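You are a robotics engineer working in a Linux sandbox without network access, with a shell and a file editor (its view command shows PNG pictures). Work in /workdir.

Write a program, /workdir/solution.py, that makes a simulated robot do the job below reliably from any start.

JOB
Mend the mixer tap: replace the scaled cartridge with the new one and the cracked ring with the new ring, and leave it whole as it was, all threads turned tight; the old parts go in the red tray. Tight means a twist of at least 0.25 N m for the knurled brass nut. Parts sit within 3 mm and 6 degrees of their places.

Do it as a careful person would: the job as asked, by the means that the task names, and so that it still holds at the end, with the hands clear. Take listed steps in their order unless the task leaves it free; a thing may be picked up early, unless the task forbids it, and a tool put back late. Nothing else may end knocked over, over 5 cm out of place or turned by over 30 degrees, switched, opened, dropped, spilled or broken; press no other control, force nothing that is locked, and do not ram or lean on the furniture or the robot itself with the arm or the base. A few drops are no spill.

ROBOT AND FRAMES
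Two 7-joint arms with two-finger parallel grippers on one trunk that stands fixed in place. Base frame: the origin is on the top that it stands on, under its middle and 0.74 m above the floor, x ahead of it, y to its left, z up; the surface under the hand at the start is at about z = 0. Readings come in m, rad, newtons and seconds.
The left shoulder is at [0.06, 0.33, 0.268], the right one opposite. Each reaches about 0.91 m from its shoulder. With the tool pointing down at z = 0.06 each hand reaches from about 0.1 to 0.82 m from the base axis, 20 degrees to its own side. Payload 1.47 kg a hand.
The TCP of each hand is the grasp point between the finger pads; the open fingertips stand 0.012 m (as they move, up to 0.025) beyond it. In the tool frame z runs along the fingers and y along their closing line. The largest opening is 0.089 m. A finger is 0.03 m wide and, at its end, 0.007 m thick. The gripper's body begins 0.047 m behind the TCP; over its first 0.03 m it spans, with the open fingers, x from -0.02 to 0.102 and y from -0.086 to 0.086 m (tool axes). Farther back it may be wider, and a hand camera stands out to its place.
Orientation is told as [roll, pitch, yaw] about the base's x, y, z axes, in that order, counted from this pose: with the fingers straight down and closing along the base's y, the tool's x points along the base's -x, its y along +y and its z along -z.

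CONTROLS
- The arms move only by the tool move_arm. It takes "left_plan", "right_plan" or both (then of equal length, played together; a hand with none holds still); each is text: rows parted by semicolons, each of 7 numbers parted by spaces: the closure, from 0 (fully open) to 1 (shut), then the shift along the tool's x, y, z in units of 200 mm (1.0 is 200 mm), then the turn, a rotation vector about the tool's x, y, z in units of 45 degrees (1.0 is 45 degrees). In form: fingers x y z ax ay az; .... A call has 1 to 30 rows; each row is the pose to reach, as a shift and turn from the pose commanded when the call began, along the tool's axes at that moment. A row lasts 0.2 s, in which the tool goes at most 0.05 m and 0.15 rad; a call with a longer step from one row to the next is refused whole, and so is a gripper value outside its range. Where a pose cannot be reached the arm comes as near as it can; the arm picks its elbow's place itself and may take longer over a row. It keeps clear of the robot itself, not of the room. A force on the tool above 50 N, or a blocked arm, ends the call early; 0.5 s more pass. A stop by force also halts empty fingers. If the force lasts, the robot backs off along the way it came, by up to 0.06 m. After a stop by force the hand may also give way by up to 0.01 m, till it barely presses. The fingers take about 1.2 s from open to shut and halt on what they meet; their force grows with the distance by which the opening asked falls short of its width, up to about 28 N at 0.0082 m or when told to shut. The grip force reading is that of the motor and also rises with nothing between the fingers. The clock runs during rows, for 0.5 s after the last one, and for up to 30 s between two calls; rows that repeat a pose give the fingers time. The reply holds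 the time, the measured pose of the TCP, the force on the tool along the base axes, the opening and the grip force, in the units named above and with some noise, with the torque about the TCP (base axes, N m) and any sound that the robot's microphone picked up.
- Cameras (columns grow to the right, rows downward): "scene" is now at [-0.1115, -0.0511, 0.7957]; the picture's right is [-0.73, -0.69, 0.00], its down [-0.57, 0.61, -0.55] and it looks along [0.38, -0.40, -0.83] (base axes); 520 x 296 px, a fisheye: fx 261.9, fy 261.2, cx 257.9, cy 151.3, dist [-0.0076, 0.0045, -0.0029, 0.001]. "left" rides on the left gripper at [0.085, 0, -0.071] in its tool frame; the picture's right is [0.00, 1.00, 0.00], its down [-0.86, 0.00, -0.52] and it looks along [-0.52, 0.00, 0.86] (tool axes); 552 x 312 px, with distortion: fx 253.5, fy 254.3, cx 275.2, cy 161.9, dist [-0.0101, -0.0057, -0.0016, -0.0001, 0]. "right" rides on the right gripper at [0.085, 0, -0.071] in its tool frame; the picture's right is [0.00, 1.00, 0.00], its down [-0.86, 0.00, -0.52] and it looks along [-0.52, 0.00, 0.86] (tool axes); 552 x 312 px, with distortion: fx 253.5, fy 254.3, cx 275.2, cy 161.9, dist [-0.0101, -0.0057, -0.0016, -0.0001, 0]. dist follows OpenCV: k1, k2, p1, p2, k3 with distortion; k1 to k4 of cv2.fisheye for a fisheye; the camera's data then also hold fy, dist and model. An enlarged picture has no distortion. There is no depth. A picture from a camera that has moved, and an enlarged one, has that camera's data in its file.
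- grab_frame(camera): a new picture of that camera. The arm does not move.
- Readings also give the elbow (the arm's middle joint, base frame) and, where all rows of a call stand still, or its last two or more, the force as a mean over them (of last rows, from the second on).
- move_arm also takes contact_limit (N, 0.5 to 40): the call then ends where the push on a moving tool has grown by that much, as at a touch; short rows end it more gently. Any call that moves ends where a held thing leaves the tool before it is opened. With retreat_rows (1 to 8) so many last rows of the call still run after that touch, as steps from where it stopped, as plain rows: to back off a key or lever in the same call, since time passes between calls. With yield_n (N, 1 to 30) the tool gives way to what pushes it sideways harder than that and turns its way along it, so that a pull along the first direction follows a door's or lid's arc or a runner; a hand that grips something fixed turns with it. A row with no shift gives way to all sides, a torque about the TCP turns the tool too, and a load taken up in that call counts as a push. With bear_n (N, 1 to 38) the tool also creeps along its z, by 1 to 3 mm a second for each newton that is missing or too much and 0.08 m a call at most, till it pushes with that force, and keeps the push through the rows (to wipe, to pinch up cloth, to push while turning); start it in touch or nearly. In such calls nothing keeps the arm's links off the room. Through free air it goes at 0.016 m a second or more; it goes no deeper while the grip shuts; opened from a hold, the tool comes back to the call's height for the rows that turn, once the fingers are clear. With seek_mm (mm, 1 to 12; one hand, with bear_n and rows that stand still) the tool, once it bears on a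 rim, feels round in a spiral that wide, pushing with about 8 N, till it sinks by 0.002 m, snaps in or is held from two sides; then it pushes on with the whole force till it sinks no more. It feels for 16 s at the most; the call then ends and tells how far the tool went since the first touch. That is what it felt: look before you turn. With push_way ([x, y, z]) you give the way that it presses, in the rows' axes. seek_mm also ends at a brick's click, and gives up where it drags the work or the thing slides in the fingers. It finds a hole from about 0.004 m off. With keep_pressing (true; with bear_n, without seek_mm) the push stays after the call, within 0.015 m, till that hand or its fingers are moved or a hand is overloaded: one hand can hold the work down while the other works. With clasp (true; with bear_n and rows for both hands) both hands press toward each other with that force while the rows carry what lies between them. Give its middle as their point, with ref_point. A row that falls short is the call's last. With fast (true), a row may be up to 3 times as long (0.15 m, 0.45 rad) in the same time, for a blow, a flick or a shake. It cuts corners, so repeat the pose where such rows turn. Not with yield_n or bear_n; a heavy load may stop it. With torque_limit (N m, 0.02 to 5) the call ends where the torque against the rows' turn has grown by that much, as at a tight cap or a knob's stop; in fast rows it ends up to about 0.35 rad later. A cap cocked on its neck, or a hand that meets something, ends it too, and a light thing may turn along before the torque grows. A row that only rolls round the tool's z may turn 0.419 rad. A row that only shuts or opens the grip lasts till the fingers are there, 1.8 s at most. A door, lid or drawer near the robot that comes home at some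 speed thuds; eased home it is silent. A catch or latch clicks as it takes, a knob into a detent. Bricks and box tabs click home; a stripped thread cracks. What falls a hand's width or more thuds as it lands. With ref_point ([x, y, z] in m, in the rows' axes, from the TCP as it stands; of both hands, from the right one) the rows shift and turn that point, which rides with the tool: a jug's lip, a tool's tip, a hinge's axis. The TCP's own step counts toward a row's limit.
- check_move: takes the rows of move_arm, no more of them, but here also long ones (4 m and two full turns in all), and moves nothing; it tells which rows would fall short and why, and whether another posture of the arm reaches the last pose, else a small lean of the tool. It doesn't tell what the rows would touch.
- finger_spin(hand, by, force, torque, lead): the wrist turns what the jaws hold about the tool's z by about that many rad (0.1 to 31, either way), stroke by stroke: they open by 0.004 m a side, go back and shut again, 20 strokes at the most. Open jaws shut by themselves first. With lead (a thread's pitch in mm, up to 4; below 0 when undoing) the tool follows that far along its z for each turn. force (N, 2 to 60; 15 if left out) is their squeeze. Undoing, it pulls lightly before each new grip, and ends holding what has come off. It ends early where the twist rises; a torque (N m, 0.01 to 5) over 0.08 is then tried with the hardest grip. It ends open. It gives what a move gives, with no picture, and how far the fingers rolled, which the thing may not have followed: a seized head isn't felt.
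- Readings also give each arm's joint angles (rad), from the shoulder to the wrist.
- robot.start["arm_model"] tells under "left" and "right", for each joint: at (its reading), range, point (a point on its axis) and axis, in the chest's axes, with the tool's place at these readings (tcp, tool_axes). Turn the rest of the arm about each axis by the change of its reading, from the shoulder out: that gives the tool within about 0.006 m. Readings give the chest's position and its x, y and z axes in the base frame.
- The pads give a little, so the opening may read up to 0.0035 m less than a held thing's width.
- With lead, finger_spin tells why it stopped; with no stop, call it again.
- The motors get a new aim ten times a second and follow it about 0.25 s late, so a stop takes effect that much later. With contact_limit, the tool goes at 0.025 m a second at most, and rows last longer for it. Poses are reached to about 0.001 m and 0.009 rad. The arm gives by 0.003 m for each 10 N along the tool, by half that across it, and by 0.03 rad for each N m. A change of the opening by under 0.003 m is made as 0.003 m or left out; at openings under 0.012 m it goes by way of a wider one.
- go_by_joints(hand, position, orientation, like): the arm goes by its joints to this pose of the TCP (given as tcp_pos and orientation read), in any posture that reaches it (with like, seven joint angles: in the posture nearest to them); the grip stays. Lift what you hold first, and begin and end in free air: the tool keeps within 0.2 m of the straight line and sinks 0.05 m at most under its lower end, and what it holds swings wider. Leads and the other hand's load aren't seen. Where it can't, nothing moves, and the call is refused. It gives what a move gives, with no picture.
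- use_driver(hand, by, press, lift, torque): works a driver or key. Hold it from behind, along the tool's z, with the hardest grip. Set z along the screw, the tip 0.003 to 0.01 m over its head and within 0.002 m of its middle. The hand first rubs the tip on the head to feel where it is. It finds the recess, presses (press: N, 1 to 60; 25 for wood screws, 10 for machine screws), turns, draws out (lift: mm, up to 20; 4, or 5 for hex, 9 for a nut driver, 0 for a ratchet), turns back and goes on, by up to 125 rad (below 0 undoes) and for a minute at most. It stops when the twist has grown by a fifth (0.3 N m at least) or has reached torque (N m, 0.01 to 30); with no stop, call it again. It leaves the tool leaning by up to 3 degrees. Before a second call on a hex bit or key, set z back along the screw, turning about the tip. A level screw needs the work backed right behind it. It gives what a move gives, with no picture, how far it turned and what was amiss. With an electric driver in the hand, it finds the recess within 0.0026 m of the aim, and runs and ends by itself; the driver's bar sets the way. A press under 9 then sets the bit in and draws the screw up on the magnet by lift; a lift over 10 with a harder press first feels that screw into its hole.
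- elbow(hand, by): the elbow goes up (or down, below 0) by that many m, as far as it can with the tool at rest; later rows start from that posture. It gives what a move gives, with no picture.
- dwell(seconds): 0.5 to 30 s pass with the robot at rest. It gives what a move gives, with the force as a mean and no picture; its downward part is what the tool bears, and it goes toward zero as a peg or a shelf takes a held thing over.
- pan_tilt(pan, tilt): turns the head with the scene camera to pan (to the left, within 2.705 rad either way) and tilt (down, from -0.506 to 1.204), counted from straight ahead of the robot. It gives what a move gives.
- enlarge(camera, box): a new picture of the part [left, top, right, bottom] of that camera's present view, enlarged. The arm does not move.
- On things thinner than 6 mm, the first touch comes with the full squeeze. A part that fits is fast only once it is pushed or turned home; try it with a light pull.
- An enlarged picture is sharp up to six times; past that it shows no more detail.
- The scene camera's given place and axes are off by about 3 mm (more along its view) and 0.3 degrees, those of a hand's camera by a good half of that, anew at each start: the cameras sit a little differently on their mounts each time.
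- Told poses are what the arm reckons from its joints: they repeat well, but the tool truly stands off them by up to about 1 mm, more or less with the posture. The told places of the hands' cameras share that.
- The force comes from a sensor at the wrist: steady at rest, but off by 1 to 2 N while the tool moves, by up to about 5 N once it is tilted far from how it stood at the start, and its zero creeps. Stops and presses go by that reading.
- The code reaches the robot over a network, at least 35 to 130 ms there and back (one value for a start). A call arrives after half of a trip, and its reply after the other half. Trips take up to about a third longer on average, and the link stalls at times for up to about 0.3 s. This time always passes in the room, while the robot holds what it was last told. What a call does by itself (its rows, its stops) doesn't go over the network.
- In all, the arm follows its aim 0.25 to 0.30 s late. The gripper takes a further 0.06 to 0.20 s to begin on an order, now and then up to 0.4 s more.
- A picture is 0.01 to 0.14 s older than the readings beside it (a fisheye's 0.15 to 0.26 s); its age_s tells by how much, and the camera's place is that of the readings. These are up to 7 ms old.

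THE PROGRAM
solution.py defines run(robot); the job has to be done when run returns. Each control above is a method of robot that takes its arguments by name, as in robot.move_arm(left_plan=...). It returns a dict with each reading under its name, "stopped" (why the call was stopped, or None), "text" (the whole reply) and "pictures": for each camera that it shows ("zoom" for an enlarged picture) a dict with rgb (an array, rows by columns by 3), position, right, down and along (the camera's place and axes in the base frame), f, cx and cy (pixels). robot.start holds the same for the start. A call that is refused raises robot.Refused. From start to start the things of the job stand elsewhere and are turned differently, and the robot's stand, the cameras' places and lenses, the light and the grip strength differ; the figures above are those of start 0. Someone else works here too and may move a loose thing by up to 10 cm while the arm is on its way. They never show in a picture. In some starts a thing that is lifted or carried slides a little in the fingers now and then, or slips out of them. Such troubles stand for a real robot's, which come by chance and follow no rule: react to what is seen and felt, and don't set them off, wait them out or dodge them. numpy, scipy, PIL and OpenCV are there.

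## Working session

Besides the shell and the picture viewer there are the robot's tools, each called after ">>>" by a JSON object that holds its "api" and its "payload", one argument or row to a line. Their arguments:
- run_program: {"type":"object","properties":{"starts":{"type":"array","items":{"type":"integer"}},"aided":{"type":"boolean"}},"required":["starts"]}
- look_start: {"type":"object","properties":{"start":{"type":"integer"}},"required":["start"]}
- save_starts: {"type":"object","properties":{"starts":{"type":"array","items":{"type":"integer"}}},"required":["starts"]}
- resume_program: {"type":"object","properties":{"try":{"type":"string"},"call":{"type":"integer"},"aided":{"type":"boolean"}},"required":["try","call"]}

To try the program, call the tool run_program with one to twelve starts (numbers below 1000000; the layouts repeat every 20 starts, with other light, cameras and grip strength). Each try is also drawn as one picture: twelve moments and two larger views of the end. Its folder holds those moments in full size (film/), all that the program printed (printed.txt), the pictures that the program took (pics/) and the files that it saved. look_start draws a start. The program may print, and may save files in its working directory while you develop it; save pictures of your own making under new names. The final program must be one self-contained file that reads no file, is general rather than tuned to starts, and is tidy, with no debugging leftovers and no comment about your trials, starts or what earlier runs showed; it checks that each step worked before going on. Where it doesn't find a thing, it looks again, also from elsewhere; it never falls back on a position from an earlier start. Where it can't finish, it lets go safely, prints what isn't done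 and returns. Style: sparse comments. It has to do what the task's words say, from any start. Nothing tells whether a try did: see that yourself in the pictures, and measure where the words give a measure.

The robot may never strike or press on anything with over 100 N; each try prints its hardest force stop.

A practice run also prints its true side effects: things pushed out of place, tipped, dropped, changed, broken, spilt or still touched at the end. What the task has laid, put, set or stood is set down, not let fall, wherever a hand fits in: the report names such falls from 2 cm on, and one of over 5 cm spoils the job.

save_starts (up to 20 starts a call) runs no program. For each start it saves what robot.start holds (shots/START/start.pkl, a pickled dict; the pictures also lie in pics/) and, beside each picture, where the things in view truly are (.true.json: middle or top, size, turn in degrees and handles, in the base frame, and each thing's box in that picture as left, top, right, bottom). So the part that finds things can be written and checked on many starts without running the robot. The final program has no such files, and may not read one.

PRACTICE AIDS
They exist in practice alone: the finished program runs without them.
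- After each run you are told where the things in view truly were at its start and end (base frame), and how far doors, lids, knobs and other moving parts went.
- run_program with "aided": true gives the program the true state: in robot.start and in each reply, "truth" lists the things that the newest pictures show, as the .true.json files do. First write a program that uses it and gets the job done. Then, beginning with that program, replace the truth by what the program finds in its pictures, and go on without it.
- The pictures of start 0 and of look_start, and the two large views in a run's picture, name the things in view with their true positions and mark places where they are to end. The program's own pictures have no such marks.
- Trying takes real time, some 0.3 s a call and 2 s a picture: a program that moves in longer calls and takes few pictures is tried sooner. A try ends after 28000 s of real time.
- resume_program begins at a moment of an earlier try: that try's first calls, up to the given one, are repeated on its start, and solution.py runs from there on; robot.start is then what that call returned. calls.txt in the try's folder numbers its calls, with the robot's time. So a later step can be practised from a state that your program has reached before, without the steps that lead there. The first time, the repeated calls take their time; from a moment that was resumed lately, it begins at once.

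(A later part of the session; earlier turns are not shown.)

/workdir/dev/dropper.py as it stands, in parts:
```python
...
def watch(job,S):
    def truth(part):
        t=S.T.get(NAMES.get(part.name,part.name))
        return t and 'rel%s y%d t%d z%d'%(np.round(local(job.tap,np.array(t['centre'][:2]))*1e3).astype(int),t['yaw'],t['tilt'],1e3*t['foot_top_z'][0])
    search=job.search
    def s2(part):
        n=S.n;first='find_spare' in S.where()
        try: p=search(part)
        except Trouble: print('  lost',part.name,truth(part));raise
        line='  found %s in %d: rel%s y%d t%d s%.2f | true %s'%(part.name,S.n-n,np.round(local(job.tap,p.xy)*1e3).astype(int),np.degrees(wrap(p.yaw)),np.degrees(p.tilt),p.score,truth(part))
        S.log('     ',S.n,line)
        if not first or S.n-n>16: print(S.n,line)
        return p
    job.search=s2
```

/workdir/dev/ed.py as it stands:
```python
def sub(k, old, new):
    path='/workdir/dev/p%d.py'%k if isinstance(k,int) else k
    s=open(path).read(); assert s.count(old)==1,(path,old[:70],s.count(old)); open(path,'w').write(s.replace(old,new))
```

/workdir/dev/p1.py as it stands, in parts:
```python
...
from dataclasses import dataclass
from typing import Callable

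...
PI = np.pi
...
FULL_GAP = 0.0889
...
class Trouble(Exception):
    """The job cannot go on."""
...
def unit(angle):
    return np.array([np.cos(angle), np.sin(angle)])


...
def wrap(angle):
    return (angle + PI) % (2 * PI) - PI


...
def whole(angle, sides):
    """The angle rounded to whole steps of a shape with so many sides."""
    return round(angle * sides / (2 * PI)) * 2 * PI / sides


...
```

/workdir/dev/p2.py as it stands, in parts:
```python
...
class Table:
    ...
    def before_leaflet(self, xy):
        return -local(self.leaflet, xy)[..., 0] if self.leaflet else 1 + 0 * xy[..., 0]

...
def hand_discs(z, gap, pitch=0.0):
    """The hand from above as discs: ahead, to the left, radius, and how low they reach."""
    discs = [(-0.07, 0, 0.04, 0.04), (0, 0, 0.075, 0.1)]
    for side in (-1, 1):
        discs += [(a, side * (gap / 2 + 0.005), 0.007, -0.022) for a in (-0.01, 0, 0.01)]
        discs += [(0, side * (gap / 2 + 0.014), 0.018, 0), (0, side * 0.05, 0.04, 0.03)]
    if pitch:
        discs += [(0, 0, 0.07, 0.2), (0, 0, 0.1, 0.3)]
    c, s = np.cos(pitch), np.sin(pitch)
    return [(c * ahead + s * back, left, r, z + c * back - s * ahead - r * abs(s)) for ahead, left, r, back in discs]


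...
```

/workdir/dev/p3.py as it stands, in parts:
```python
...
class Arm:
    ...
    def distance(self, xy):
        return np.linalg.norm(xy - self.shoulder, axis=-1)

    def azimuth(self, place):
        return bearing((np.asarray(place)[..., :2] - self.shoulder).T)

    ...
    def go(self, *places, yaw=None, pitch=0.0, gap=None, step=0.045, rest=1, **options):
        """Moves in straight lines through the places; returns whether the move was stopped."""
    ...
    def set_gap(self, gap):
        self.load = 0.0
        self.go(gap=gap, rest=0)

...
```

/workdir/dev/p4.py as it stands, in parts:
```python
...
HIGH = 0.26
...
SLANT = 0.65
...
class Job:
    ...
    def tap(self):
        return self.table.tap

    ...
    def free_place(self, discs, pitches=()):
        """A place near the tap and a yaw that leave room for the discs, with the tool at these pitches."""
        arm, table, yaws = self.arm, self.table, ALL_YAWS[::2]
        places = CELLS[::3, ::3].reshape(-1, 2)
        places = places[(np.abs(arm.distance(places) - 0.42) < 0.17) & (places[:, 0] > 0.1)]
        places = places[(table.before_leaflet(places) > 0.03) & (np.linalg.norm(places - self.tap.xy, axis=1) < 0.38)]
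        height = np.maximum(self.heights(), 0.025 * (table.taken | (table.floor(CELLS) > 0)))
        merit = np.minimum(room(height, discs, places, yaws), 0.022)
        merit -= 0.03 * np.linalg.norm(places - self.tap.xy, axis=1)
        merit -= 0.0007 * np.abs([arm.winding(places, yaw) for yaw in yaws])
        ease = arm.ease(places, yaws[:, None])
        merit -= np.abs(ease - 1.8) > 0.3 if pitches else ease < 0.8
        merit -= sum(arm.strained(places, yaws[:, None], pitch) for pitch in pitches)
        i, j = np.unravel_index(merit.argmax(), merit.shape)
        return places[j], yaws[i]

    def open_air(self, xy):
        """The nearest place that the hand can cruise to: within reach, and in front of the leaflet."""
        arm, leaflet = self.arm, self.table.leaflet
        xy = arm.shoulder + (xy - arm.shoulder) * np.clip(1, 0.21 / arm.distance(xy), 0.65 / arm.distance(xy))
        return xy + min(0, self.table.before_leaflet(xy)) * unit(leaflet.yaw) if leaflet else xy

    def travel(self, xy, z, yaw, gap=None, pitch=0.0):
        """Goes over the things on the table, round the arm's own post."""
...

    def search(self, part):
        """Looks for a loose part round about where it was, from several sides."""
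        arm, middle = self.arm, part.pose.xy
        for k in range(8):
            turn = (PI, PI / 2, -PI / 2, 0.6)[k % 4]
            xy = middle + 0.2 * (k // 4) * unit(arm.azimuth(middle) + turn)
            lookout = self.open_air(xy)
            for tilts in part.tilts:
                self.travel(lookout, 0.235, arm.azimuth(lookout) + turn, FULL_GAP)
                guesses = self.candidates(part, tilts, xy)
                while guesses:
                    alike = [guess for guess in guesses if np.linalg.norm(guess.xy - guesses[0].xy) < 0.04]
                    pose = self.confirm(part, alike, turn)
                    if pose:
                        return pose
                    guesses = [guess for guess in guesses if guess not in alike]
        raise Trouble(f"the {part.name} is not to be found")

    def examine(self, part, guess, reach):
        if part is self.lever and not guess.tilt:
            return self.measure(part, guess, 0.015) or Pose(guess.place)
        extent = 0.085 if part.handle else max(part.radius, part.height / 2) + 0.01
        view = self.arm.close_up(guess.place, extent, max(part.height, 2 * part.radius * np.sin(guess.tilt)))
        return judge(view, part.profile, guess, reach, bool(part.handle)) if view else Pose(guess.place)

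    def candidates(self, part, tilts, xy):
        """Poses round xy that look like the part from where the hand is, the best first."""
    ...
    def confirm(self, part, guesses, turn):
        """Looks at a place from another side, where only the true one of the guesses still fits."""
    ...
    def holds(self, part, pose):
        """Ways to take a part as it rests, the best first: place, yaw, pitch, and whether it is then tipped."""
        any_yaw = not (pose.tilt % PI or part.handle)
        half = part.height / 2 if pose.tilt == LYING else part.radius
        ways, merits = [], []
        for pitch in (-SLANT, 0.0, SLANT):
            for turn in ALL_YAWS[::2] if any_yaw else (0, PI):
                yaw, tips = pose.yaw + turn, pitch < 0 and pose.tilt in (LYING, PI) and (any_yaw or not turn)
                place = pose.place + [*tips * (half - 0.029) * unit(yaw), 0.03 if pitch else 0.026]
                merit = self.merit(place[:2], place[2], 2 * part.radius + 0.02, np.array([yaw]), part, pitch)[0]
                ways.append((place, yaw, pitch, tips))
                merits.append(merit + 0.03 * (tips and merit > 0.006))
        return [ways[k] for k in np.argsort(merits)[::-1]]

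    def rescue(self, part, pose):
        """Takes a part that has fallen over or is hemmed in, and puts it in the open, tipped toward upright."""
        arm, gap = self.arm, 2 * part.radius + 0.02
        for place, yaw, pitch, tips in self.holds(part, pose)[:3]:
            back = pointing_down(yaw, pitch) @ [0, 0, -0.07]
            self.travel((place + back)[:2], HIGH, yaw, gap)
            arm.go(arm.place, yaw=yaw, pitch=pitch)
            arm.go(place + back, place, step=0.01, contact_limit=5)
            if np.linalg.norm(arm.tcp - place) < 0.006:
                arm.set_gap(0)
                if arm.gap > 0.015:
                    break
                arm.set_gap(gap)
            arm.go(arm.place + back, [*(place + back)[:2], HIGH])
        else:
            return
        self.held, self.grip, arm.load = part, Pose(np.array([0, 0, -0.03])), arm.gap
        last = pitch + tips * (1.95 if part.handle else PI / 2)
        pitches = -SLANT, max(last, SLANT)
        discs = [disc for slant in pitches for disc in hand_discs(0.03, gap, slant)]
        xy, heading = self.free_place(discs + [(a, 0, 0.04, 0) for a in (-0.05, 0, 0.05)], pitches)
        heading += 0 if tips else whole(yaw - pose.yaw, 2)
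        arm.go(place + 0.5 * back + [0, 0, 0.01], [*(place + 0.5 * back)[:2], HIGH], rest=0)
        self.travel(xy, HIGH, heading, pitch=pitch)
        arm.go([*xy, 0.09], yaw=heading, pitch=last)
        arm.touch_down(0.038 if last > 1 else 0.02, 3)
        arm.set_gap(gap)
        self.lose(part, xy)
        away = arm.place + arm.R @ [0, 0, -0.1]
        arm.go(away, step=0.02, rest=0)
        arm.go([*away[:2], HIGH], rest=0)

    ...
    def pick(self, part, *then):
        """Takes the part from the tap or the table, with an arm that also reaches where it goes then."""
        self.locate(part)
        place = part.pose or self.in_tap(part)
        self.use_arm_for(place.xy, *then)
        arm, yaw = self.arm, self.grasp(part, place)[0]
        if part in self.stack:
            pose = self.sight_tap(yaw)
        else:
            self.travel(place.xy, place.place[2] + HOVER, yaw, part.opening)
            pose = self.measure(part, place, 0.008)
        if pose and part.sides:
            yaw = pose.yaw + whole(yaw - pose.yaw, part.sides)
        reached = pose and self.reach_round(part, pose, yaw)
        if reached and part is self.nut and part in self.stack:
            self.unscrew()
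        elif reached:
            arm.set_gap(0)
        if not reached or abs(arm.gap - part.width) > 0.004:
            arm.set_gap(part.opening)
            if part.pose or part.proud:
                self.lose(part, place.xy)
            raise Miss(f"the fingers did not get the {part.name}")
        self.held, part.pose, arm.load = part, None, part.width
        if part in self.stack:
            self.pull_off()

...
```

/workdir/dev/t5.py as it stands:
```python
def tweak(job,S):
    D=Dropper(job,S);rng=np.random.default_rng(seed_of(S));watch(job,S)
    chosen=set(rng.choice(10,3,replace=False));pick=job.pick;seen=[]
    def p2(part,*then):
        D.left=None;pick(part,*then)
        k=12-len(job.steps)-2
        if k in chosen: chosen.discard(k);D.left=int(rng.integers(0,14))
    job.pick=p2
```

```bash
cd /workdir && python3 - <<'E'
import sys;sys.path.insert(0,'/workdir/dev')
from ed import sub
sub(4,'''        """The nearest place that the hand can cruise to: within reach, and in front of the leaflet."""
        arm, leaflet = self.arm, self.table.leaflet
''','''        """The nearest place that the hand can cruise to: within reach, between the trunk and the leaflet."""
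        arm, leaflet = self.arm, self.table.leaflet
        xy = np.maximum(xy, [0.19, -np.inf])
''')
sub(4,'''        places = places[(np.abs(arm.distance(places) - 0.42) < 0.17) & (places[:, 0] > 0.1)]
        places = places[(table.before_leaflet(places) > 0.03) & (np.linalg.norm(places - self.tap.xy, axis=1) < 0.38)]
''','''        places = places[(places[:, 0] > 0.16) & (table.before_leaflet(places) > 0.03) & (arm.distance(places) < 0.59)
                        & (np.minimum(*[other.distance(places) for other in self.arms]) > 0.25)
                        & (np.linalg.norm(places - self.tap.xy, axis=1) < 0.38)]
''')
s=open('/workdir/dev/p4.py').read()
a=s.index('    def search');b=s.index('    def examine')
s=s[:a]+'''    def search(self, part):
        """Looks for a loose part round about where it was, from several sides."""
        middle = part.pose.xy
        for away, turn, tilts in product((0, 0.2), (PI, PI / 2, -PI / 2, 0.6), part.tilts):
            with suppress(Miss):
                pose = self.look_out(part, tilts, middle + away * unit(self.arm.azimuth(middle) + turn), turn)
                if pose:
                    return pose
        raise Trouble(f"the {part.name} is not to be found")

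    def look_out(self, part, tilts, xy, turn):
        over = self.open_air(xy)
        self.travel(over, 0.235, self.arm.azimuth(over) + turn, FULL_GAP)
        guesses, pose = self.candidates(part, tilts, xy), None
        while guesses and not pose:
            alike = [guess for guess in guesses if np.linalg.norm(guess.xy - guesses[0].xy) < 0.04]
            pose = self.confirm(part, alike, turn)
            guesses = [guess for guess in guesses if guess not in alike]
        return pose

'''+s[b:]
open('/workdir/dev/p4.py','w').write(s)
sub(1,'from typing import','from itertools import product\nfrom typing import')
sub(4,"merits.append(merit + 0.03 * (tips and merit > 0.006))","merits.append(merit + 0.04 * (tips and merit > -0.008))")
sub(4,'''            if np.linalg.norm(arm.tcp - place) < 0.006:
                arm.set_gap(0)
                if arm.gap > 0.015:
                    break
''','''            if np.linalg.norm(arm.tcp - place) < 0.016:
                arm.set_gap(0)
                if 1.5 * part.radius < arm.gap < 2 * part.radius + 0.002:
                    break
''')
sub(4,'''        last = pitch + tips * (1.95 if part.handle else PI / 2)
        pitches = -SLANT, max(last, SLANT)
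''','''        last, reverse = pitch + tips * (1.95 if part.handle else PI / 2), 0 if tips else whole(yaw - pose.yaw, 2)
        pitches = -SLANT, last * np.cos(reverse)
''')
sub(4,'''        heading += 0 if tips else whole(yaw - pose.yaw, 2)
''','')
sub(4,'''        self.travel(xy, HIGH, heading, pitch=pitch)
        arm.go([*xy, 0.09], yaw=heading, pitch=last)
''','''        self.travel(xy, HIGH, heading + reverse, pitch=pitch)
        arm.go([*xy, 0.09], yaw=heading + reverse, pitch=last)
''')
sub(4,"if not reached or abs(arm.gap - part.width) > 0.004:","if not (reached and -0.004 < arm.gap - part.width < 0.002):")
sub(2,"(0, 0, 0.1, 0.3)]","(0, 0, 0.08, 0.3)]")
sub('/workdir/dev/dropper.py','''    job.search=s2
''','''    job.search=s2
    rescue=job.rescue
    def r2(part,pose):
        n=S.n;ways=job.holds(part,pose)[:3]
        try: rescue(part,pose)
        finally: print('    rescue',n,S.n,' '.join('%.1f/%.1f%s'%(wrap(y),p,'T'*int(t)) for _,y,p,t in ways))
    job.rescue=r2
''')
E
grep -h -E "pick:[a-z_]* [lr] +\[" runs/017*/log.txt runs/024*/log.txt | grep -o "pick:[a-z_]* \|g 0\.[0-9]* 2[0-9]" | paste - - | awk '$2=="g"{k=$1; if(!(k in lo)||$3<lo[k])lo[k]=$3; if($3>hi[k])hi[k]=$3} END{for(k in lo)print k,lo[k],hi[k]}'; dev/mk dev/dropper.py dev/t5.py
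```

```text
pick:nut 0.0451 0.0461
pick:new_cartridge 0.0088 0.0096
pick:lever 0.038 0.0382
pick:scaled_cartridge 0.0088 0.0094
pick:cracked_ring 0.0332 0.034
pick:cover 0.0524 0.0537
pick:new_ring 0.0332 0.034
```

>>> {"api": "run_program", "payload": {
  "starts": [24,25,26,27,29,30],
  "aided": true
}}

```text
start 24: the program ran to its end; ended at 353 s after 205 calls; force stops 0; side effects: none; picture: runs/025_start24/film.png
truly, at the start (base frame, m): mixer tap body middle [0.23, -0.192, 0.054], turned -116.0 degrees; new cartridge middle [0.261, 0.148, 0.037], turned -86.0 degrees; new ring middle [0.268, 0.078, 0.008], turned -86.0 degrees; chrome cover middle [0.257, -0.137, 0.113], turned -116.0 degrees; chrome lever middle [0.242, -0.168, 0.147], turned -116.0 degrees; leaflet middle [0.473, -0.22, 0.133], turned -85.0 degrees; red tray middle [0.247, -0.453, 0.013], turned -101.0 degrees; parts tray middle [0.265, 0.113, 0.006], turned -86.0 degrees
truly, at the end (base frame, m): mixer tap body middle [0.23, -0.192, 0.054], turned -116.0 degrees; new cartridge middle [0.266, 0.146, 0.037], turned -84.0 degrees; new ring middle [0.275, 0.076, 0.008], turned -84.0 degrees; chrome cover middle [0.257, -0.137, 0.113], turned -116.0 degrees; chrome lever middle [0.255, -0.03, 0.011], turned -30.0 degrees; scaled cartridge middle [0.256, -0.136, 0.111], turned -116.0 degrees; scrap tray top [0.247, -0.453, 0.004], turned -101.0 degrees; red towel middle [0.349, 0.49, 0.023], its own corners [[0.388, 0.52, 0.006], [0.394, 0.607, 0.015], [0.361, 0.477, 0.056], [0.271, 0.373, 0.001]], 20% lying open; red tray middle [0.247, -0.453, 0.013], turned -101.0 degrees
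62 Slipped it slipped out of the fingers
76   found lever in 13: rel[-161   -3] y-129 t180 s0.44 | true rel[-195    4] y51 t177 z-6
    rescue 76 89 -2.3/-0.7T -2.3/0.0 -2.3/0.7
103   found lever in 14: rel[-116   12] y117 t180 s0.30 | true rel[-95  40] y-63 t177 z-6
    rescue 103 117 2.1/0.7 -1.1/0.0 2.1/0.0
131   found lever in 14: rel[-97 -58] y150 t180 s0.39 | true rel[-94 -22] y-30 t177 z-6
    rescue 131 142 -0.5/0.0 2.6/0.0 -0.5/-0.7
165   found lever in 23: rel[-95 -83] y149 t180 s0.23 | true rel[-94 -48] y-31 t177 z-6
    rescue 165 177 2.6/0.0 -0.5/0.0 -0.5/0.7
191   found lever in 14: rel[-96 -83] y150 t180 s0.44 | true rel[-95 -48] y-29 t177 z-6
    rescue 191 202 -0.5/0.0 2.6/0.0 -0.5/0.7
202 Trouble the lever cannot be stood up
gave up
real 390 sim 353.3 calls 205

start 25: the program ran to its end; ended at 1302 s after 704 calls; force stops 0; side effects: none; picture: runs/025_start25/film.png
truly, at the start (base frame, m): mixer tap body middle [0.26, 0.007, 0.054], turned -74.0 degrees; new cartridge middle [0.387, 0.334, 0.037], turned -67.0 degrees; new ring middle [0.416, 0.27, 0.008], turned -67.0 degrees; chrome cover middle [0.243, 0.067, 0.113], turned -74.0 degrees; chrome lever middle [0.253, 0.033, 0.147], turned -74.0 degrees; scrap tray top [0.363, -0.3, 0.004], turned -99.0 degrees; parts tray middle [0.402, 0.303, 0.006], turned -67.0 degrees; leaflet middle [0.572, -0.102, 0.133], turned -86.0 degrees; red tray middle [0.363, -0.3, 0.013], turned -99.0 degrees
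truly, at the end (base frame, m): mixer tap body middle [0.259, 0.01, 0.054], turned -73.0 degrees; new cartridge middle [0.239, 0.068, 0.111], turned -73.0 degrees; chrome cover middle [0.24, 0.069, 0.113], turned -76.0 degrees; chrome lever middle [0.251, 0.036, 0.147], turned -72.0 degrees; scaled cartridge middle [0.356, -0.34, 0.037], turned -135.0 degrees; cracked ring middle [0.364, -0.294, 0.008], turned -63.0 degrees; scrap tray top [0.363, -0.3, 0.004], turned -99.0 degrees
125 Miss the nut does not come off
142 Slipped it slipped out of the fingers
195   found nut in 52: rel[ 94 134] y83 t90 s0.50 | true rel[ 93 134] y-5 t90 z-1
    rescue 195 208 1.5/-0.7T 1.5/0.0 -1.7/0.0
221   found nut in 13: rel[-17 188] y0 t0 s0.64 | true rel[-18 187] y4 t0 z0
267 Slipped it slipped out of the fingers
277   found cracked ring in 9: rel[402  27] y0 t0 s0.59 | true rel[402  27] y-64 t0 z4
385 Slipped it slipped out of the fingers
405   found nut in 15: rel[-33 145] y0 t180 s0.64 | true rel[-34 145] y126 t180 z0
411 Slipped it slipped out of the fingers
    rescue 405 411 -2.6/-0.7T -3.1/0.0 0.0/0.0
426   found nut in 14: rel[-35 166] y0 t180 s0.66 | true rel[-35 167] y130 t180 z0
    rescue 426 439 -2.6/-0.7T -2.6/0.0 0.5/0.0
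456   found nut in 17: rel[-362  148] y119 t90 s0.27 | true rel[-364  148] y-150 t90 z-4
462 Slipped it slipped out of the fingers
    rescue 456 462 -1.0/0.7 -1.0/0.0 -1.0/-0.7
476   found nut in 13: rel[-294  211] y0 t180 s0.31 | true rel[-282  211] y-38 t180 z0
    rescue 476 488 -1.0/-0.7T -1.6/-0.7T 2.1/-0.7T
505   found nut in 17: rel[-363  152] y119 t90 s0.28 | true rel[-364  151] y30 t90 z-5
    rescue 505 519 -1.1/0.7 -1.1/0.0 -1.1/-0.7
536   found nut in 17: rel[-345  149] y-89 t90 s0.37 | true rel[-346  149] y-179 t90 z-2
    rescue 536 558 -1.6/-0.7T -1.6/0.0 1.6/0.0
575   found nut in 17: rel[-423  151] y161 t90 s0.32 | true rel[-424  150] y-108 t90 z-3
    rescue 575 588 2.8/-0.7T -0.3/0.7 -0.3/0.0
601   found nut in 13: rel[-356  150] y0 t0 s0.65 | true rel[-357  149] y-49 t0 z0
664 Miss the fingers did not get the lever
672   found lever in 8: rel[-126   69] y-23 t0 s1.00 | true rel[-104   95] y-24 t0 z0
finished
real 1590 sim 1301.6 calls 701

start 26: the program ran to its end; ended at 283 s after 161 calls; force stops 0; side effects: none; picture: runs/025_start26/film.png
truly, at the start (base frame, m): mixer tap body middle [0.255, -0.184, 0.054], turned -94.0 degrees; new cartridge middle [0.244, 0.088, 0.037], turned -97.0 degrees; new ring middle [0.237, 0.018, 0.008], turned -97.0 degrees; chrome cover middle [0.26, -0.122, 0.113], turned -94.0 degrees; chrome lever middle [0.257, -0.157, 0.147], turned -94.0 degrees; scrap tray top [0.271, -0.569, 0.004], turned -95.0 degrees; leaflet middle [0.459, -0.196, 0.133], turned -87.0 degrees; red tray middle [0.271, -0.569, 0.013], turned -95.0 degrees; parts tray middle [0.241, 0.053, 0.006], turned -97.0 degrees
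truly, at the end (base frame, m): mixer tap body middle [0.255, -0.184, 0.054], turned -94.0 degrees; new cartridge middle [0.239, 0.082, 0.037], turned -97.0 degrees; new ring middle [0.232, 0.012, 0.008], turned -97.0 degrees; chrome cover middle [0.259, -0.123, 0.113], turned -94.0 degrees; chrome lever middle [0.309, -0.349, 0.014], turned 89.0 degrees; scaled cartridge middle [0.257, -0.122, 0.111], turned -94.0 degrees; scrap tray top [0.271, -0.569, 0.004], turned -95.0 degrees; red towel middle [0.349, 0.44, 0.023], its own corners [[0.388, 0.47, 0.006], [0.394, 0.557, 0.015], [0.361, 0.427, 0.056], [0.271, 0.323, 0.001]], 20% lying open; red tray middle [0.271, -0.569, 0.013], turned -95.0 degrees
62 Slipped it slipped out of the fingers
70   found lever in 7: rel[-64 -91] y142 t0 s1.00 | true rel[ -84 -119] y142 t0 z0
    rescue 70 82 -0.7/0.0 2.5/0.0 -0.7/0.7
89   found lever in 7: rel[257  66] y92 t0 s1.00 | true rel[223  63] y92 t0 z0
    rescue 89 101 -1.5/0.0 1.6/0.0 -1.5/0.7
108   found lever in 7: rel[258  68] y89 t0 s1.00 | true rel[223  66] y89 t0 z0
    rescue 108 120 -1.6/0.0 1.6/0.0 -1.6/0.7
127   found lever in 7: rel[257  67] y89 t0 s1.00 | true rel[222  66] y90 t0 z0
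    rescue 127 139 -1.6/0.0 1.6/0.0 -1.6/0.7
146   found lever in 7: rel[257  67] y89 t0 s1.00 | true rel[222  66] y89 t0 z0
    rescue 146 158 -1.6/0.0 1.6/0.0 -1.6/0.7
158 Trouble the lever cannot be stood up
gave up
real 284 sim 283.1 calls 160

start 27: the program ran to its end; ended at 1235 s after 668 calls; force stops 0; side effects: none; picture: runs/025_start27/film.png
truly, at the start (base frame, m): mixer tap body middle [0.3, -0.299, 0.054], turned -100.0 degrees; new cartridge middle [0.346, 0.019, 0.037], turned -99.0 degrees; new ring middle [0.337, -0.051, 0.008], turned -99.0 degrees; chrome cover middle [0.311, -0.238, 0.113], turned -100.0 degrees; chrome lever middle [0.305, -0.272, 0.147], turned -100.0 degrees; scrap tray top [0.401, -0.558, 0.004], turned -107.0 degrees; red tray middle [0.401, -0.558, 0.013], turned -107.0 degrees; leaflet middle [0.56, -0.166, 0.133], turned -99.0 degrees; parts tray middle [0.342, -0.016, 0.006], turned -99.0 degrees
truly, at the end (base frame, m): mixer tap body middle [0.291, -0.299, 0.054], turned -105.0 degrees; new cartridge middle [0.306, -0.239, 0.111], turned -105.0 degrees; new ring middle [0.307, -0.24, 0.116], turned 157.0 degrees; knurled brass nut middle [0.149, 0.093, 0.023], turned 60.0 degrees; chrome cover middle [0.272, -0.468, 0.018], turned -130.0 degrees; chrome lever middle [0.23, -0.151, 0.014], turned -120.0 degrees; scaled cartridge middle [0.412, -0.515, 0.037], turned -135.0 degrees; cracked ring middle [0.399, -0.561, 0.008], turned -44.0 degrees; scrap tray top [0.401, -0.558, 0.004], turned -107.0 degrees; red tray middle [0.401, -0.558, 0.013], turned -107.0 degrees; red towel middle [0.448, 0.391, 0.023], its own corners [[0.488, 0.42, 0.006], [0.494, 0.508, 0.015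], [0.461, 0.377, 0.056], [0.371, 0.273, 0.001]], 20% lying open
84 Slipped it slipped out of the fingers
123   found cover in 38: rel[-11  86] y70 t90 s0.34 | true rel[-11  87] y161 t90 z-9
    rescue 123 140 -1.9/0.0 1.2/0.0 -1.9/0.7
157   found cover in 17: rel[-15  87] y-110 t90 s0.30 | true rel[-11  87] y161 t90 z-9
    rescue 157 177 -1.9/0.0 1.2/0.0 -1.9/0.7
247   found cover in 70: rel[-357 -113] y0 t90 s0.36 | true rel[-357 -114] y91 t90 z-10
    rescue 247 260 -0.0/-0.7T -0.0/0.7 3.1/0.0
273   found cover in 13: rel[-295 -199] y0 t0 s0.48 | true rel[-295 -200] y3 t0 z0
279 Miss the fingers did not get the cover
293   found cover in 14: rel[-232 -215] y0 t0 s0.41 | true rel[-234 -216] y5 t0 z0
346 Slipped it slipped out of the fingers
367 Slipped it slipped out of the fingers
519 Slipped it slipped out of the fingers
533   found nut in 13: rel[-175 -163] y0 t180 s0.63 | true None
    rescue 533 546 -1.6/-0.7T -2.1/-0.7T -1.0/-0.7T
563   found nut in 17: rel[-312 -203] y149 t90 s0.32 | true rel[-312 -205] y-120 t90 z-9
    rescue 563 578 2.6/-0.7T -0.5/0.7 -0.5/0.0
591   found nut in 13: rel[-299 -198] y0 t180 s0.71 | true rel[-300 -200] y98 t180 z0
    rescue 591 604 -2.1/-0.7T -2.6/-0.7T 2.1/-0.7T
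621   found nut in 17: rel[-303 -209] y149 t90 s0.36 | true rel[-303 -209] y-121 t90 z-9
    rescue 621 636 2.6/-0.7T -0.5/0.7 -0.5/0.0
649   found nut in 13: rel[-299 -198] y0 t180 s0.71 | true rel[-300 -199] y8 t180 z0
    rescue 649 662 -2.1/-0.7T -2.6/-0.7T 2.1/-0.7T
662 Trouble the nut cannot be stood up
gave up
real 1526 sim 1235.2 calls 665

start 29: the program ran to its end; ended at 761 s after 410 calls; force stops 0; side effects: none; picture: runs/025_start29/film.png
truly, at the start (base frame, m): mixer tap body middle [0.266, 0.007, 0.054], turned -142.0 degrees; new cartridge middle [0.344, 0.312, 0.037], turned -101.0 degrees; new ring middle [0.333, 0.243, 0.008], turned -101.0 degrees; chrome cover middle [0.315, 0.046, 0.113], turned -142.0 degrees; chrome lever middle [0.287, 0.024, 0.147], turned -142.0 degrees; scrap tray top [0.381, -0.269, 0.004], turned -90.0 degrees; red tray middle [0.381, -0.269, 0.013], turned -90.0 degrees; leaflet middle [0.567, 0.07, 0.133], turned -86.0 degrees; parts tray middle [0.339, 0.277, 0.006], turned -101.0 degrees
truly, at the end (base frame, m): mixer tap body middle [0.265, 0.007, 0.054], turned -141.0 degrees; new cartridge middle [0.344, 0.312, 0.037], turned -101.0 degrees; new ring middle [0.333, 0.243, 0.008], turned -101.0 degrees; knurled brass nut middle [0.248, 0.156, 0.013], turned -79.0 degrees; chrome cover middle [0.331, -0.122, 0.018], turned -150.0 degrees; chrome lever middle [0.414, -0.039, 0.014], turned 60.0 degrees; scaled cartridge middle [0.375, 0.14, 0.017], turned 60.0 degrees; cracked ring middle [0.381, -0.262, 0.008], turned -118.0 degrees; scrap tray top [0.381, -0.269, 0.004], turned -90.0 degrees; red towel middle [0.448, 0.641, 0.023], its own corners [[0.488, 0.67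, 0.006], [0.494, 0.758, 0.015], [0.461, 0.627, 0.056], [0.37, 0.523, 0.001]], 20% lying open
67 Slipped it slipped out of the fingers
75   found lever in 7: rel[ 33 207] y122 t0 s1.00 | true rel[ 30 173] y123 t0 z0
212 Slipped it slipped out of the fingers
237   found scaled cartridge in 24: rel[-78  80] y159 t90 s0.27 | true rel[-80  80] y-111 t90 z-6
    rescue 237 251 -0.4/0.0 2.8/0.0 2.8/0.7
286   found scaled cartridge in 35: rel[-94 -35] y-29 t90 s0.39 | true rel[-93 -34] y61 t90 z-5
    rescue 286 300 2.6/0.7 -0.5/-0.7T 2.6/0.0
314   found scaled cartridge in 14: rel[  74 -131] y179 t90 s0.28 | true rel[  74 -134] y-90 t90 z-6
    rescue 314 328 -0.0/0.0 3.1/0.0 -0.0/0.7
363   found scaled cartridge in 35: rel[-92 -33] y-28 t90 s0.37 | true rel[-92 -32] y60 t90 z-5
    rescue 363 377 2.6/0.7 2.6/0.0 -0.5/-0.7T
392   found scaled cartridge in 15: rel[  75 -131] y179 t90 s0.27 | true rel[  75 -133] y-91 t90 z-6
    rescue 392 406 -0.0/0.0 3.1/0.0 -0.0/0.7
406 Trouble the scaled cartridge cannot be stood up
gave up
real 972 sim 760.9 calls 408

start 30: the program ran to its end; ended at 1247 s after 649 calls; force stops 0; side effects: mixer nut on the floor; picture: runs/025_start30/film.png
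truly, at the start (base frame, m): mixer tap body middle [0.32, -0.323, 0.054], turned -138.0 degrees; new cartridge middle [0.371, -0.01, 0.037], turned -100.0 degrees; new ring middle [0.361, -0.079, 0.008], turned -100.0 degrees; chrome cover middle [0.366, -0.281, 0.113], turned -138.0 degrees; chrome lever middle [0.34, -0.305, 0.147], turned -138.0 degrees; scrap tray top [0.336, -0.563, 0.004], turned -120.0 degrees; parts tray middle [0.367, -0.044, 0.006], turned -100.0 degrees; red tray middle [0.336, -0.563, 0.013], turned -120.0 degrees; leaflet middle [0.565, -0.298, 0.133], turned -87.0 degrees
truly, at the end (base frame, m): mixer tap body middle [0.317, -0.323, 0.054], turned -137.0 degrees; new cartridge middle [0.361, -0.28, 0.111], turned -136.0 degrees; new ring middle [0.362, -0.28, 0.116], turned 123.0 degrees; chrome cover middle [0.21, -0.135, 0.018], turned -75.0 degrees; chrome lever middle [0.279, -0.199, 0.014], turned -120.0 degrees; scaled cartridge middle [0.358, -0.525, 0.037], turned 180.0 degrees; cracked ring middle [0.333, -0.568, 0.008], turned 90.0 degrees; scrap tray top [0.336, -0.563, 0.004], turned -120.0 degrees; red tray middle [0.336, -0.563, 0.013], turned -120.0 degrees
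249 Slipped it slipped out of the fingers
351   found nut in 101: rel[  -3 -186] y154 t22 s0.20 | true rel[-831 -414] y-119 t89 z-749
    rescue 351 367 2.7/0.0 -0.4/0.0 -0.4/0.7
398   found nut in 31: rel[   9 -207] y-93 t22 s0.31 | true rel[-831 -414] y-119 t89 z-749
    rescue 398 421 -1.6/0.0 1.5/0.0 -1.6/-0.7
452   found nut in 31: rel[   9 -208] y-78 t22 s0.31 | true rel[-831 -414] y-119 t89 z-749
    rescue 452 475 -1.4/0.0 1.8/0.0 -1.4/-0.7
569   found nut in 94: rel[  11 -210] y-156 t157 s0.28 | true rel[-831 -414] y-119 t89 z-749
    rescue 569 592 -2.7/0.0 0.4/0.0 -2.7/-0.7
623   found nut in 31: rel[  12 -208] y-94 t22 s0.27 | true rel[-831 -414] y-119 t89 z-749
    rescue 623 646 -1.6/0.0 1.5/0.0 -1.6/-0.7
646 Trouble the nut cannot be stood up
gave up
real 1569 sim 1247.3 calls 648
```

```bash
cd /workdir && ls dev && wc -l dev/p?.py && cat dev/mk && cat dev/p5.py && cat dev/p3.py
```

```text
base.py
bias.py
cal.py
cal2.py
dat.py
drift.py
dropper.py
e1.py
e2.py
e3.py
e4.py
e5.py
e6.py
e7.py
ed.py
landed.py
lat.py
lg
mk
mont.py
p1.py
p2.py
p3.py
p4.py
p4_v1.py
p4_v2.py
p4_v3.py
p5.py
plan.py
shw.py
slides.py
spy.py
t1.py
t2.py
t3.py
t4.py
t5.py
vis.py
x.py
x1.py
  301 dev/p1.py
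  264 dev/p2.py
  161 dev/p3.py
  706 dev/p4.py
   12 dev/p5.py
 1444 total
#!/bin/bash
cd /workdir; cat dev/p1.py dev/p2.py dev/p3.py dev/p4.py "$@" dev/spy.py > solution.py; python3 -c "import ast;ast.parse(open('/workdir/solution.py').read())"


def run(robot):
    job = Job(robot)
    try:
        job.work()
    except (Trouble, robot.Refused) as trouble:
        job.give_up()
        left = [f"{step.__name__.replace('_', ' ')} ({part.name})" for step, part in job.steps]
        print(f"Stopped: {trouble}. Not done: {', '.join(left) or 'the last look'}.")
    else:
        print("The tap is mended, and the old parts are in the red tray.")


# ---------------------------------------------------------------- the arms

CRUISE = 0.2


class Arm:
    def __init__(self, robot, hand):
        self.robot, self.hand = robot, hand
        self.side = 1 if hand == "left" else -1
        self.shoulder = np.array([0.06, 0.33 * self.side])
        self.closure = self.load = 0.0
        self.fix, self.calibrated = np.zeros(6), False
        self.take_over(robot.start)
        self.lens = robot.start["pictures"][hand]
        camera = View(self.lens)
        self.mount = self.R.T @ (camera.place - self.place), self.R.T @ camera.axes

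    def take_over(self, reply):
        self.reply = reply
        self.place, self.R = self.tcp, self.axes

    def reading(self, name):
        return np.array(self.reply[f"{self.hand}_{name}"], float)

    @property
    def tcp(self):
        return self.reading("tcp_pos")

    @property
    def axes(self):
        return Rotation.from_euler("xyz", self.reading("orientation")).as_matrix() @ DOWN

    @property
    def yaw(self):
        return yaw_of(self.R)

    @property
    def gap(self):
        return float(self.reading("finger_gap"))

    @property
    def push(self):
        return self.reading("contact_force")[2]

    @property
    def twist(self):
        return self.reading("moment")[2]

    def distance(self, xy):
        return np.linalg.norm(xy - self.shoulder, axis=-1)

    def azimuth(self, place):
        return bearing((np.asarray(place)[..., :2] - self.shoulder).T)

    def ease(self, xy, yaw):
        """How far the wrist stays from its end stop, where the camera faces the shoulder."""
        return np.abs(wrap(yaw - self.azimuth(xy)))

    def strained(self, xy, yaw, pitch):
        """Whether the pitched tool puts the wrist too near the shoulder or too far from it."""
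        wrist = xy + 0.25 * np.sin(pitch) * np.moveaxis(unit(yaw), 0, -1)
        return (np.abs(self.distance(wrist) - 0.44) > 0.17) & (pitch != 0)

    def winding(self, place, yaw):
        """How far the wrist has to turn for the pose, without passing its end stop."""
        wound = PI + self.side * self.reading("joint angles")[6]
        wound += wrap(self.yaw - self.azimuth(self.place) - wound)
        return (yaw - self.azimuth(place)) % (2 * PI) - wound

    def go(self, *places, yaw=None, pitch=0.0, gap=None, step=0.045, rest=1, **options):
        """Moves in straight lines through the places; returns whether the move was stopped."""
        corners = np.array([self.place, *places], float)
        marks = np.cumsum(np.r_[0, np.linalg.norm(np.diff(corners, axis=0), axis=1) + 1e-6])
        share = np.linspace(0, 1, 300)
        path = np.array([np.interp(share * marks[-1], marks, axis) for axis in corners.T]).T
        turn, lean = 0 * share, np.zeros(3)
        if yaw is not None:
            turn = share * self.winding(path[-1], yaw) + np.unwrap(self.azimuth(path)) - self.azimuth(path[0])
            rest_of_turn = self.R.T @ about_z(-turn[-1]) @ pointing_down(yaw, pitch)
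            lean = Rotation.from_matrix(rest_of_turn).as_rotvec()
        if gap is not None:
            self.closure = float(np.clip(1 - gap / FULL_GAP, 0, 1))
        angle = np.abs(np.diff(turn)) + np.linalg.norm(lean) * share[1]
        rows = np.cumsum(np.r_[0, np.maximum(marks[-1] * share[1] / step, angle / 0.135) + 1e-9])
        ends = np.r_[np.linspace(0, rows[-1], int(np.ceil(rows[-1])) + 1)[1:], np.full(rest, rows[-1])]
        poses = [(np.array([np.interp(end, rows, axis) for axis in path.T]),
                  about_z(np.interp(end, rows, turn)) @ self.R
                  @ Rotation.from_rotvec(np.interp(end, rows, share) * lean).as_matrix()) for end in ends]
        size = 30 if np.abs(turn).max() < 2.4 else 20
        return any(self.play(poses[k:k + size], options) for k in range(0, len(poses), size))

    def play(self, poses, options):
        rows = [[self.closure, *(self.R.T @ (place - self.place) / 0.2),
                 *(Rotation.from_matrix(self.R.T @ R).as_rotvec() / (PI / 4))] for place, R in poses]
        plan = ";".join(" ".join(f"{value:.5f}" for value in row) for row in rows)
        self.reply = self.robot.move_arm(**{self.hand + "_plan": plan}, **options)
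        self.place, self.R = poses[-1]
        short = "out of reach" in self.reply["text"]
        if short or self.reply["stopped"] or "bear_n" in options or "yield_n" in options:
            self.take_over(self.reply)
        elif np.linalg.norm(self.reading("contact_force")) < 2:
            slack = Rotation.from_matrix(self.R.T @ self.axes).as_rotvec()
            self.place = self.place + 0.4 * (self.tcp - self.place)
            self.R = self.R @ Rotation.from_rotvec(0.4 * slack).as_matrix()
        stopped = self.reply["stopped"] or ""
        parted = "left the tool" in stopped
        if self.load and (parted or self.gap < self.load - 0.005):
            raise Slipped("it slipped out of the fingers")
        if short:
            raise Miss(f"the {self.hand} hand cannot reach {np.round(poses[-1][0], 2)}")
        if stopped and not options and not parted:
            raise Miss(f"the {self.hand} hand was stopped on its way")
        return bool(stopped)

    def go_to_height(self, z, **options):
        return self.go([*self.place[:2], z], **options)

    def rise(self, by):
        z = self.tcp[2] + by
        if self.go_to_height(z, rest=0):
            self.go_to_height(z, rest=0)

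    def aim(self, place, yaw):
        """Goes to the pose and takes out what the arm falls short of it."""
        self.go(place, yaw=yaw)
        if np.linalg.norm((self.tcp - place)[:2]) > 0.0006:
            self.go(place, yaw=yaw)

    def touch_down(self, z, force=4):
        return self.go_to_height(z, step=0.004, contact_limit=force)

    def set_gap(self, gap):
        self.load = 0.0
        self.go(gap=gap, rest=0)

    def spin(self, **options):
        self.load = 0.0
        self.take_over(self.robot.finger_spin(hand=self.hand, **options))
        self.closure = 1 - self.gap / FULL_GAP
        return self.reply["stopped"] or ""

    def frame(self):
        return View(self.robot.grab_frame(camera=self.hand)["pictures"][self.hand], self.fix)

    def close_up(self, foot, radius, height):
        """An enlarged picture of an upright cylinder of space, or None if that is out of view."""
        right, down, along = (self.axes @ self.mount[1]).T
        whole = View(dict(self.lens, position=self.tcp + self.axes @ self.mount[0],
                          right=right, down=down, along=along), self.fix)
        rim = radius * unit(np.arange(12) * PI / 6).T
        pixels = whole.pixel([foot + [*xy, z] for xy in rim for z in (0, height)])
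        size = self.lens["rgb"].shape[1::-1]
        low, high = np.clip(pixels.min(0), 0, size), np.clip(pixels.max(0), 0, size)
        if (high - low).min() < 8:
            return None
        half = np.maximum((high - low) / 2, 46)
        middle = np.clip((low + high) / 2, half, size - half)
        box = [int(v) for v in (*(middle - half), *(middle + half))]
        return View(self.robot.enlarge(camera=self.hand, box=box)["pictures"]["zoom"], self.fix)
```

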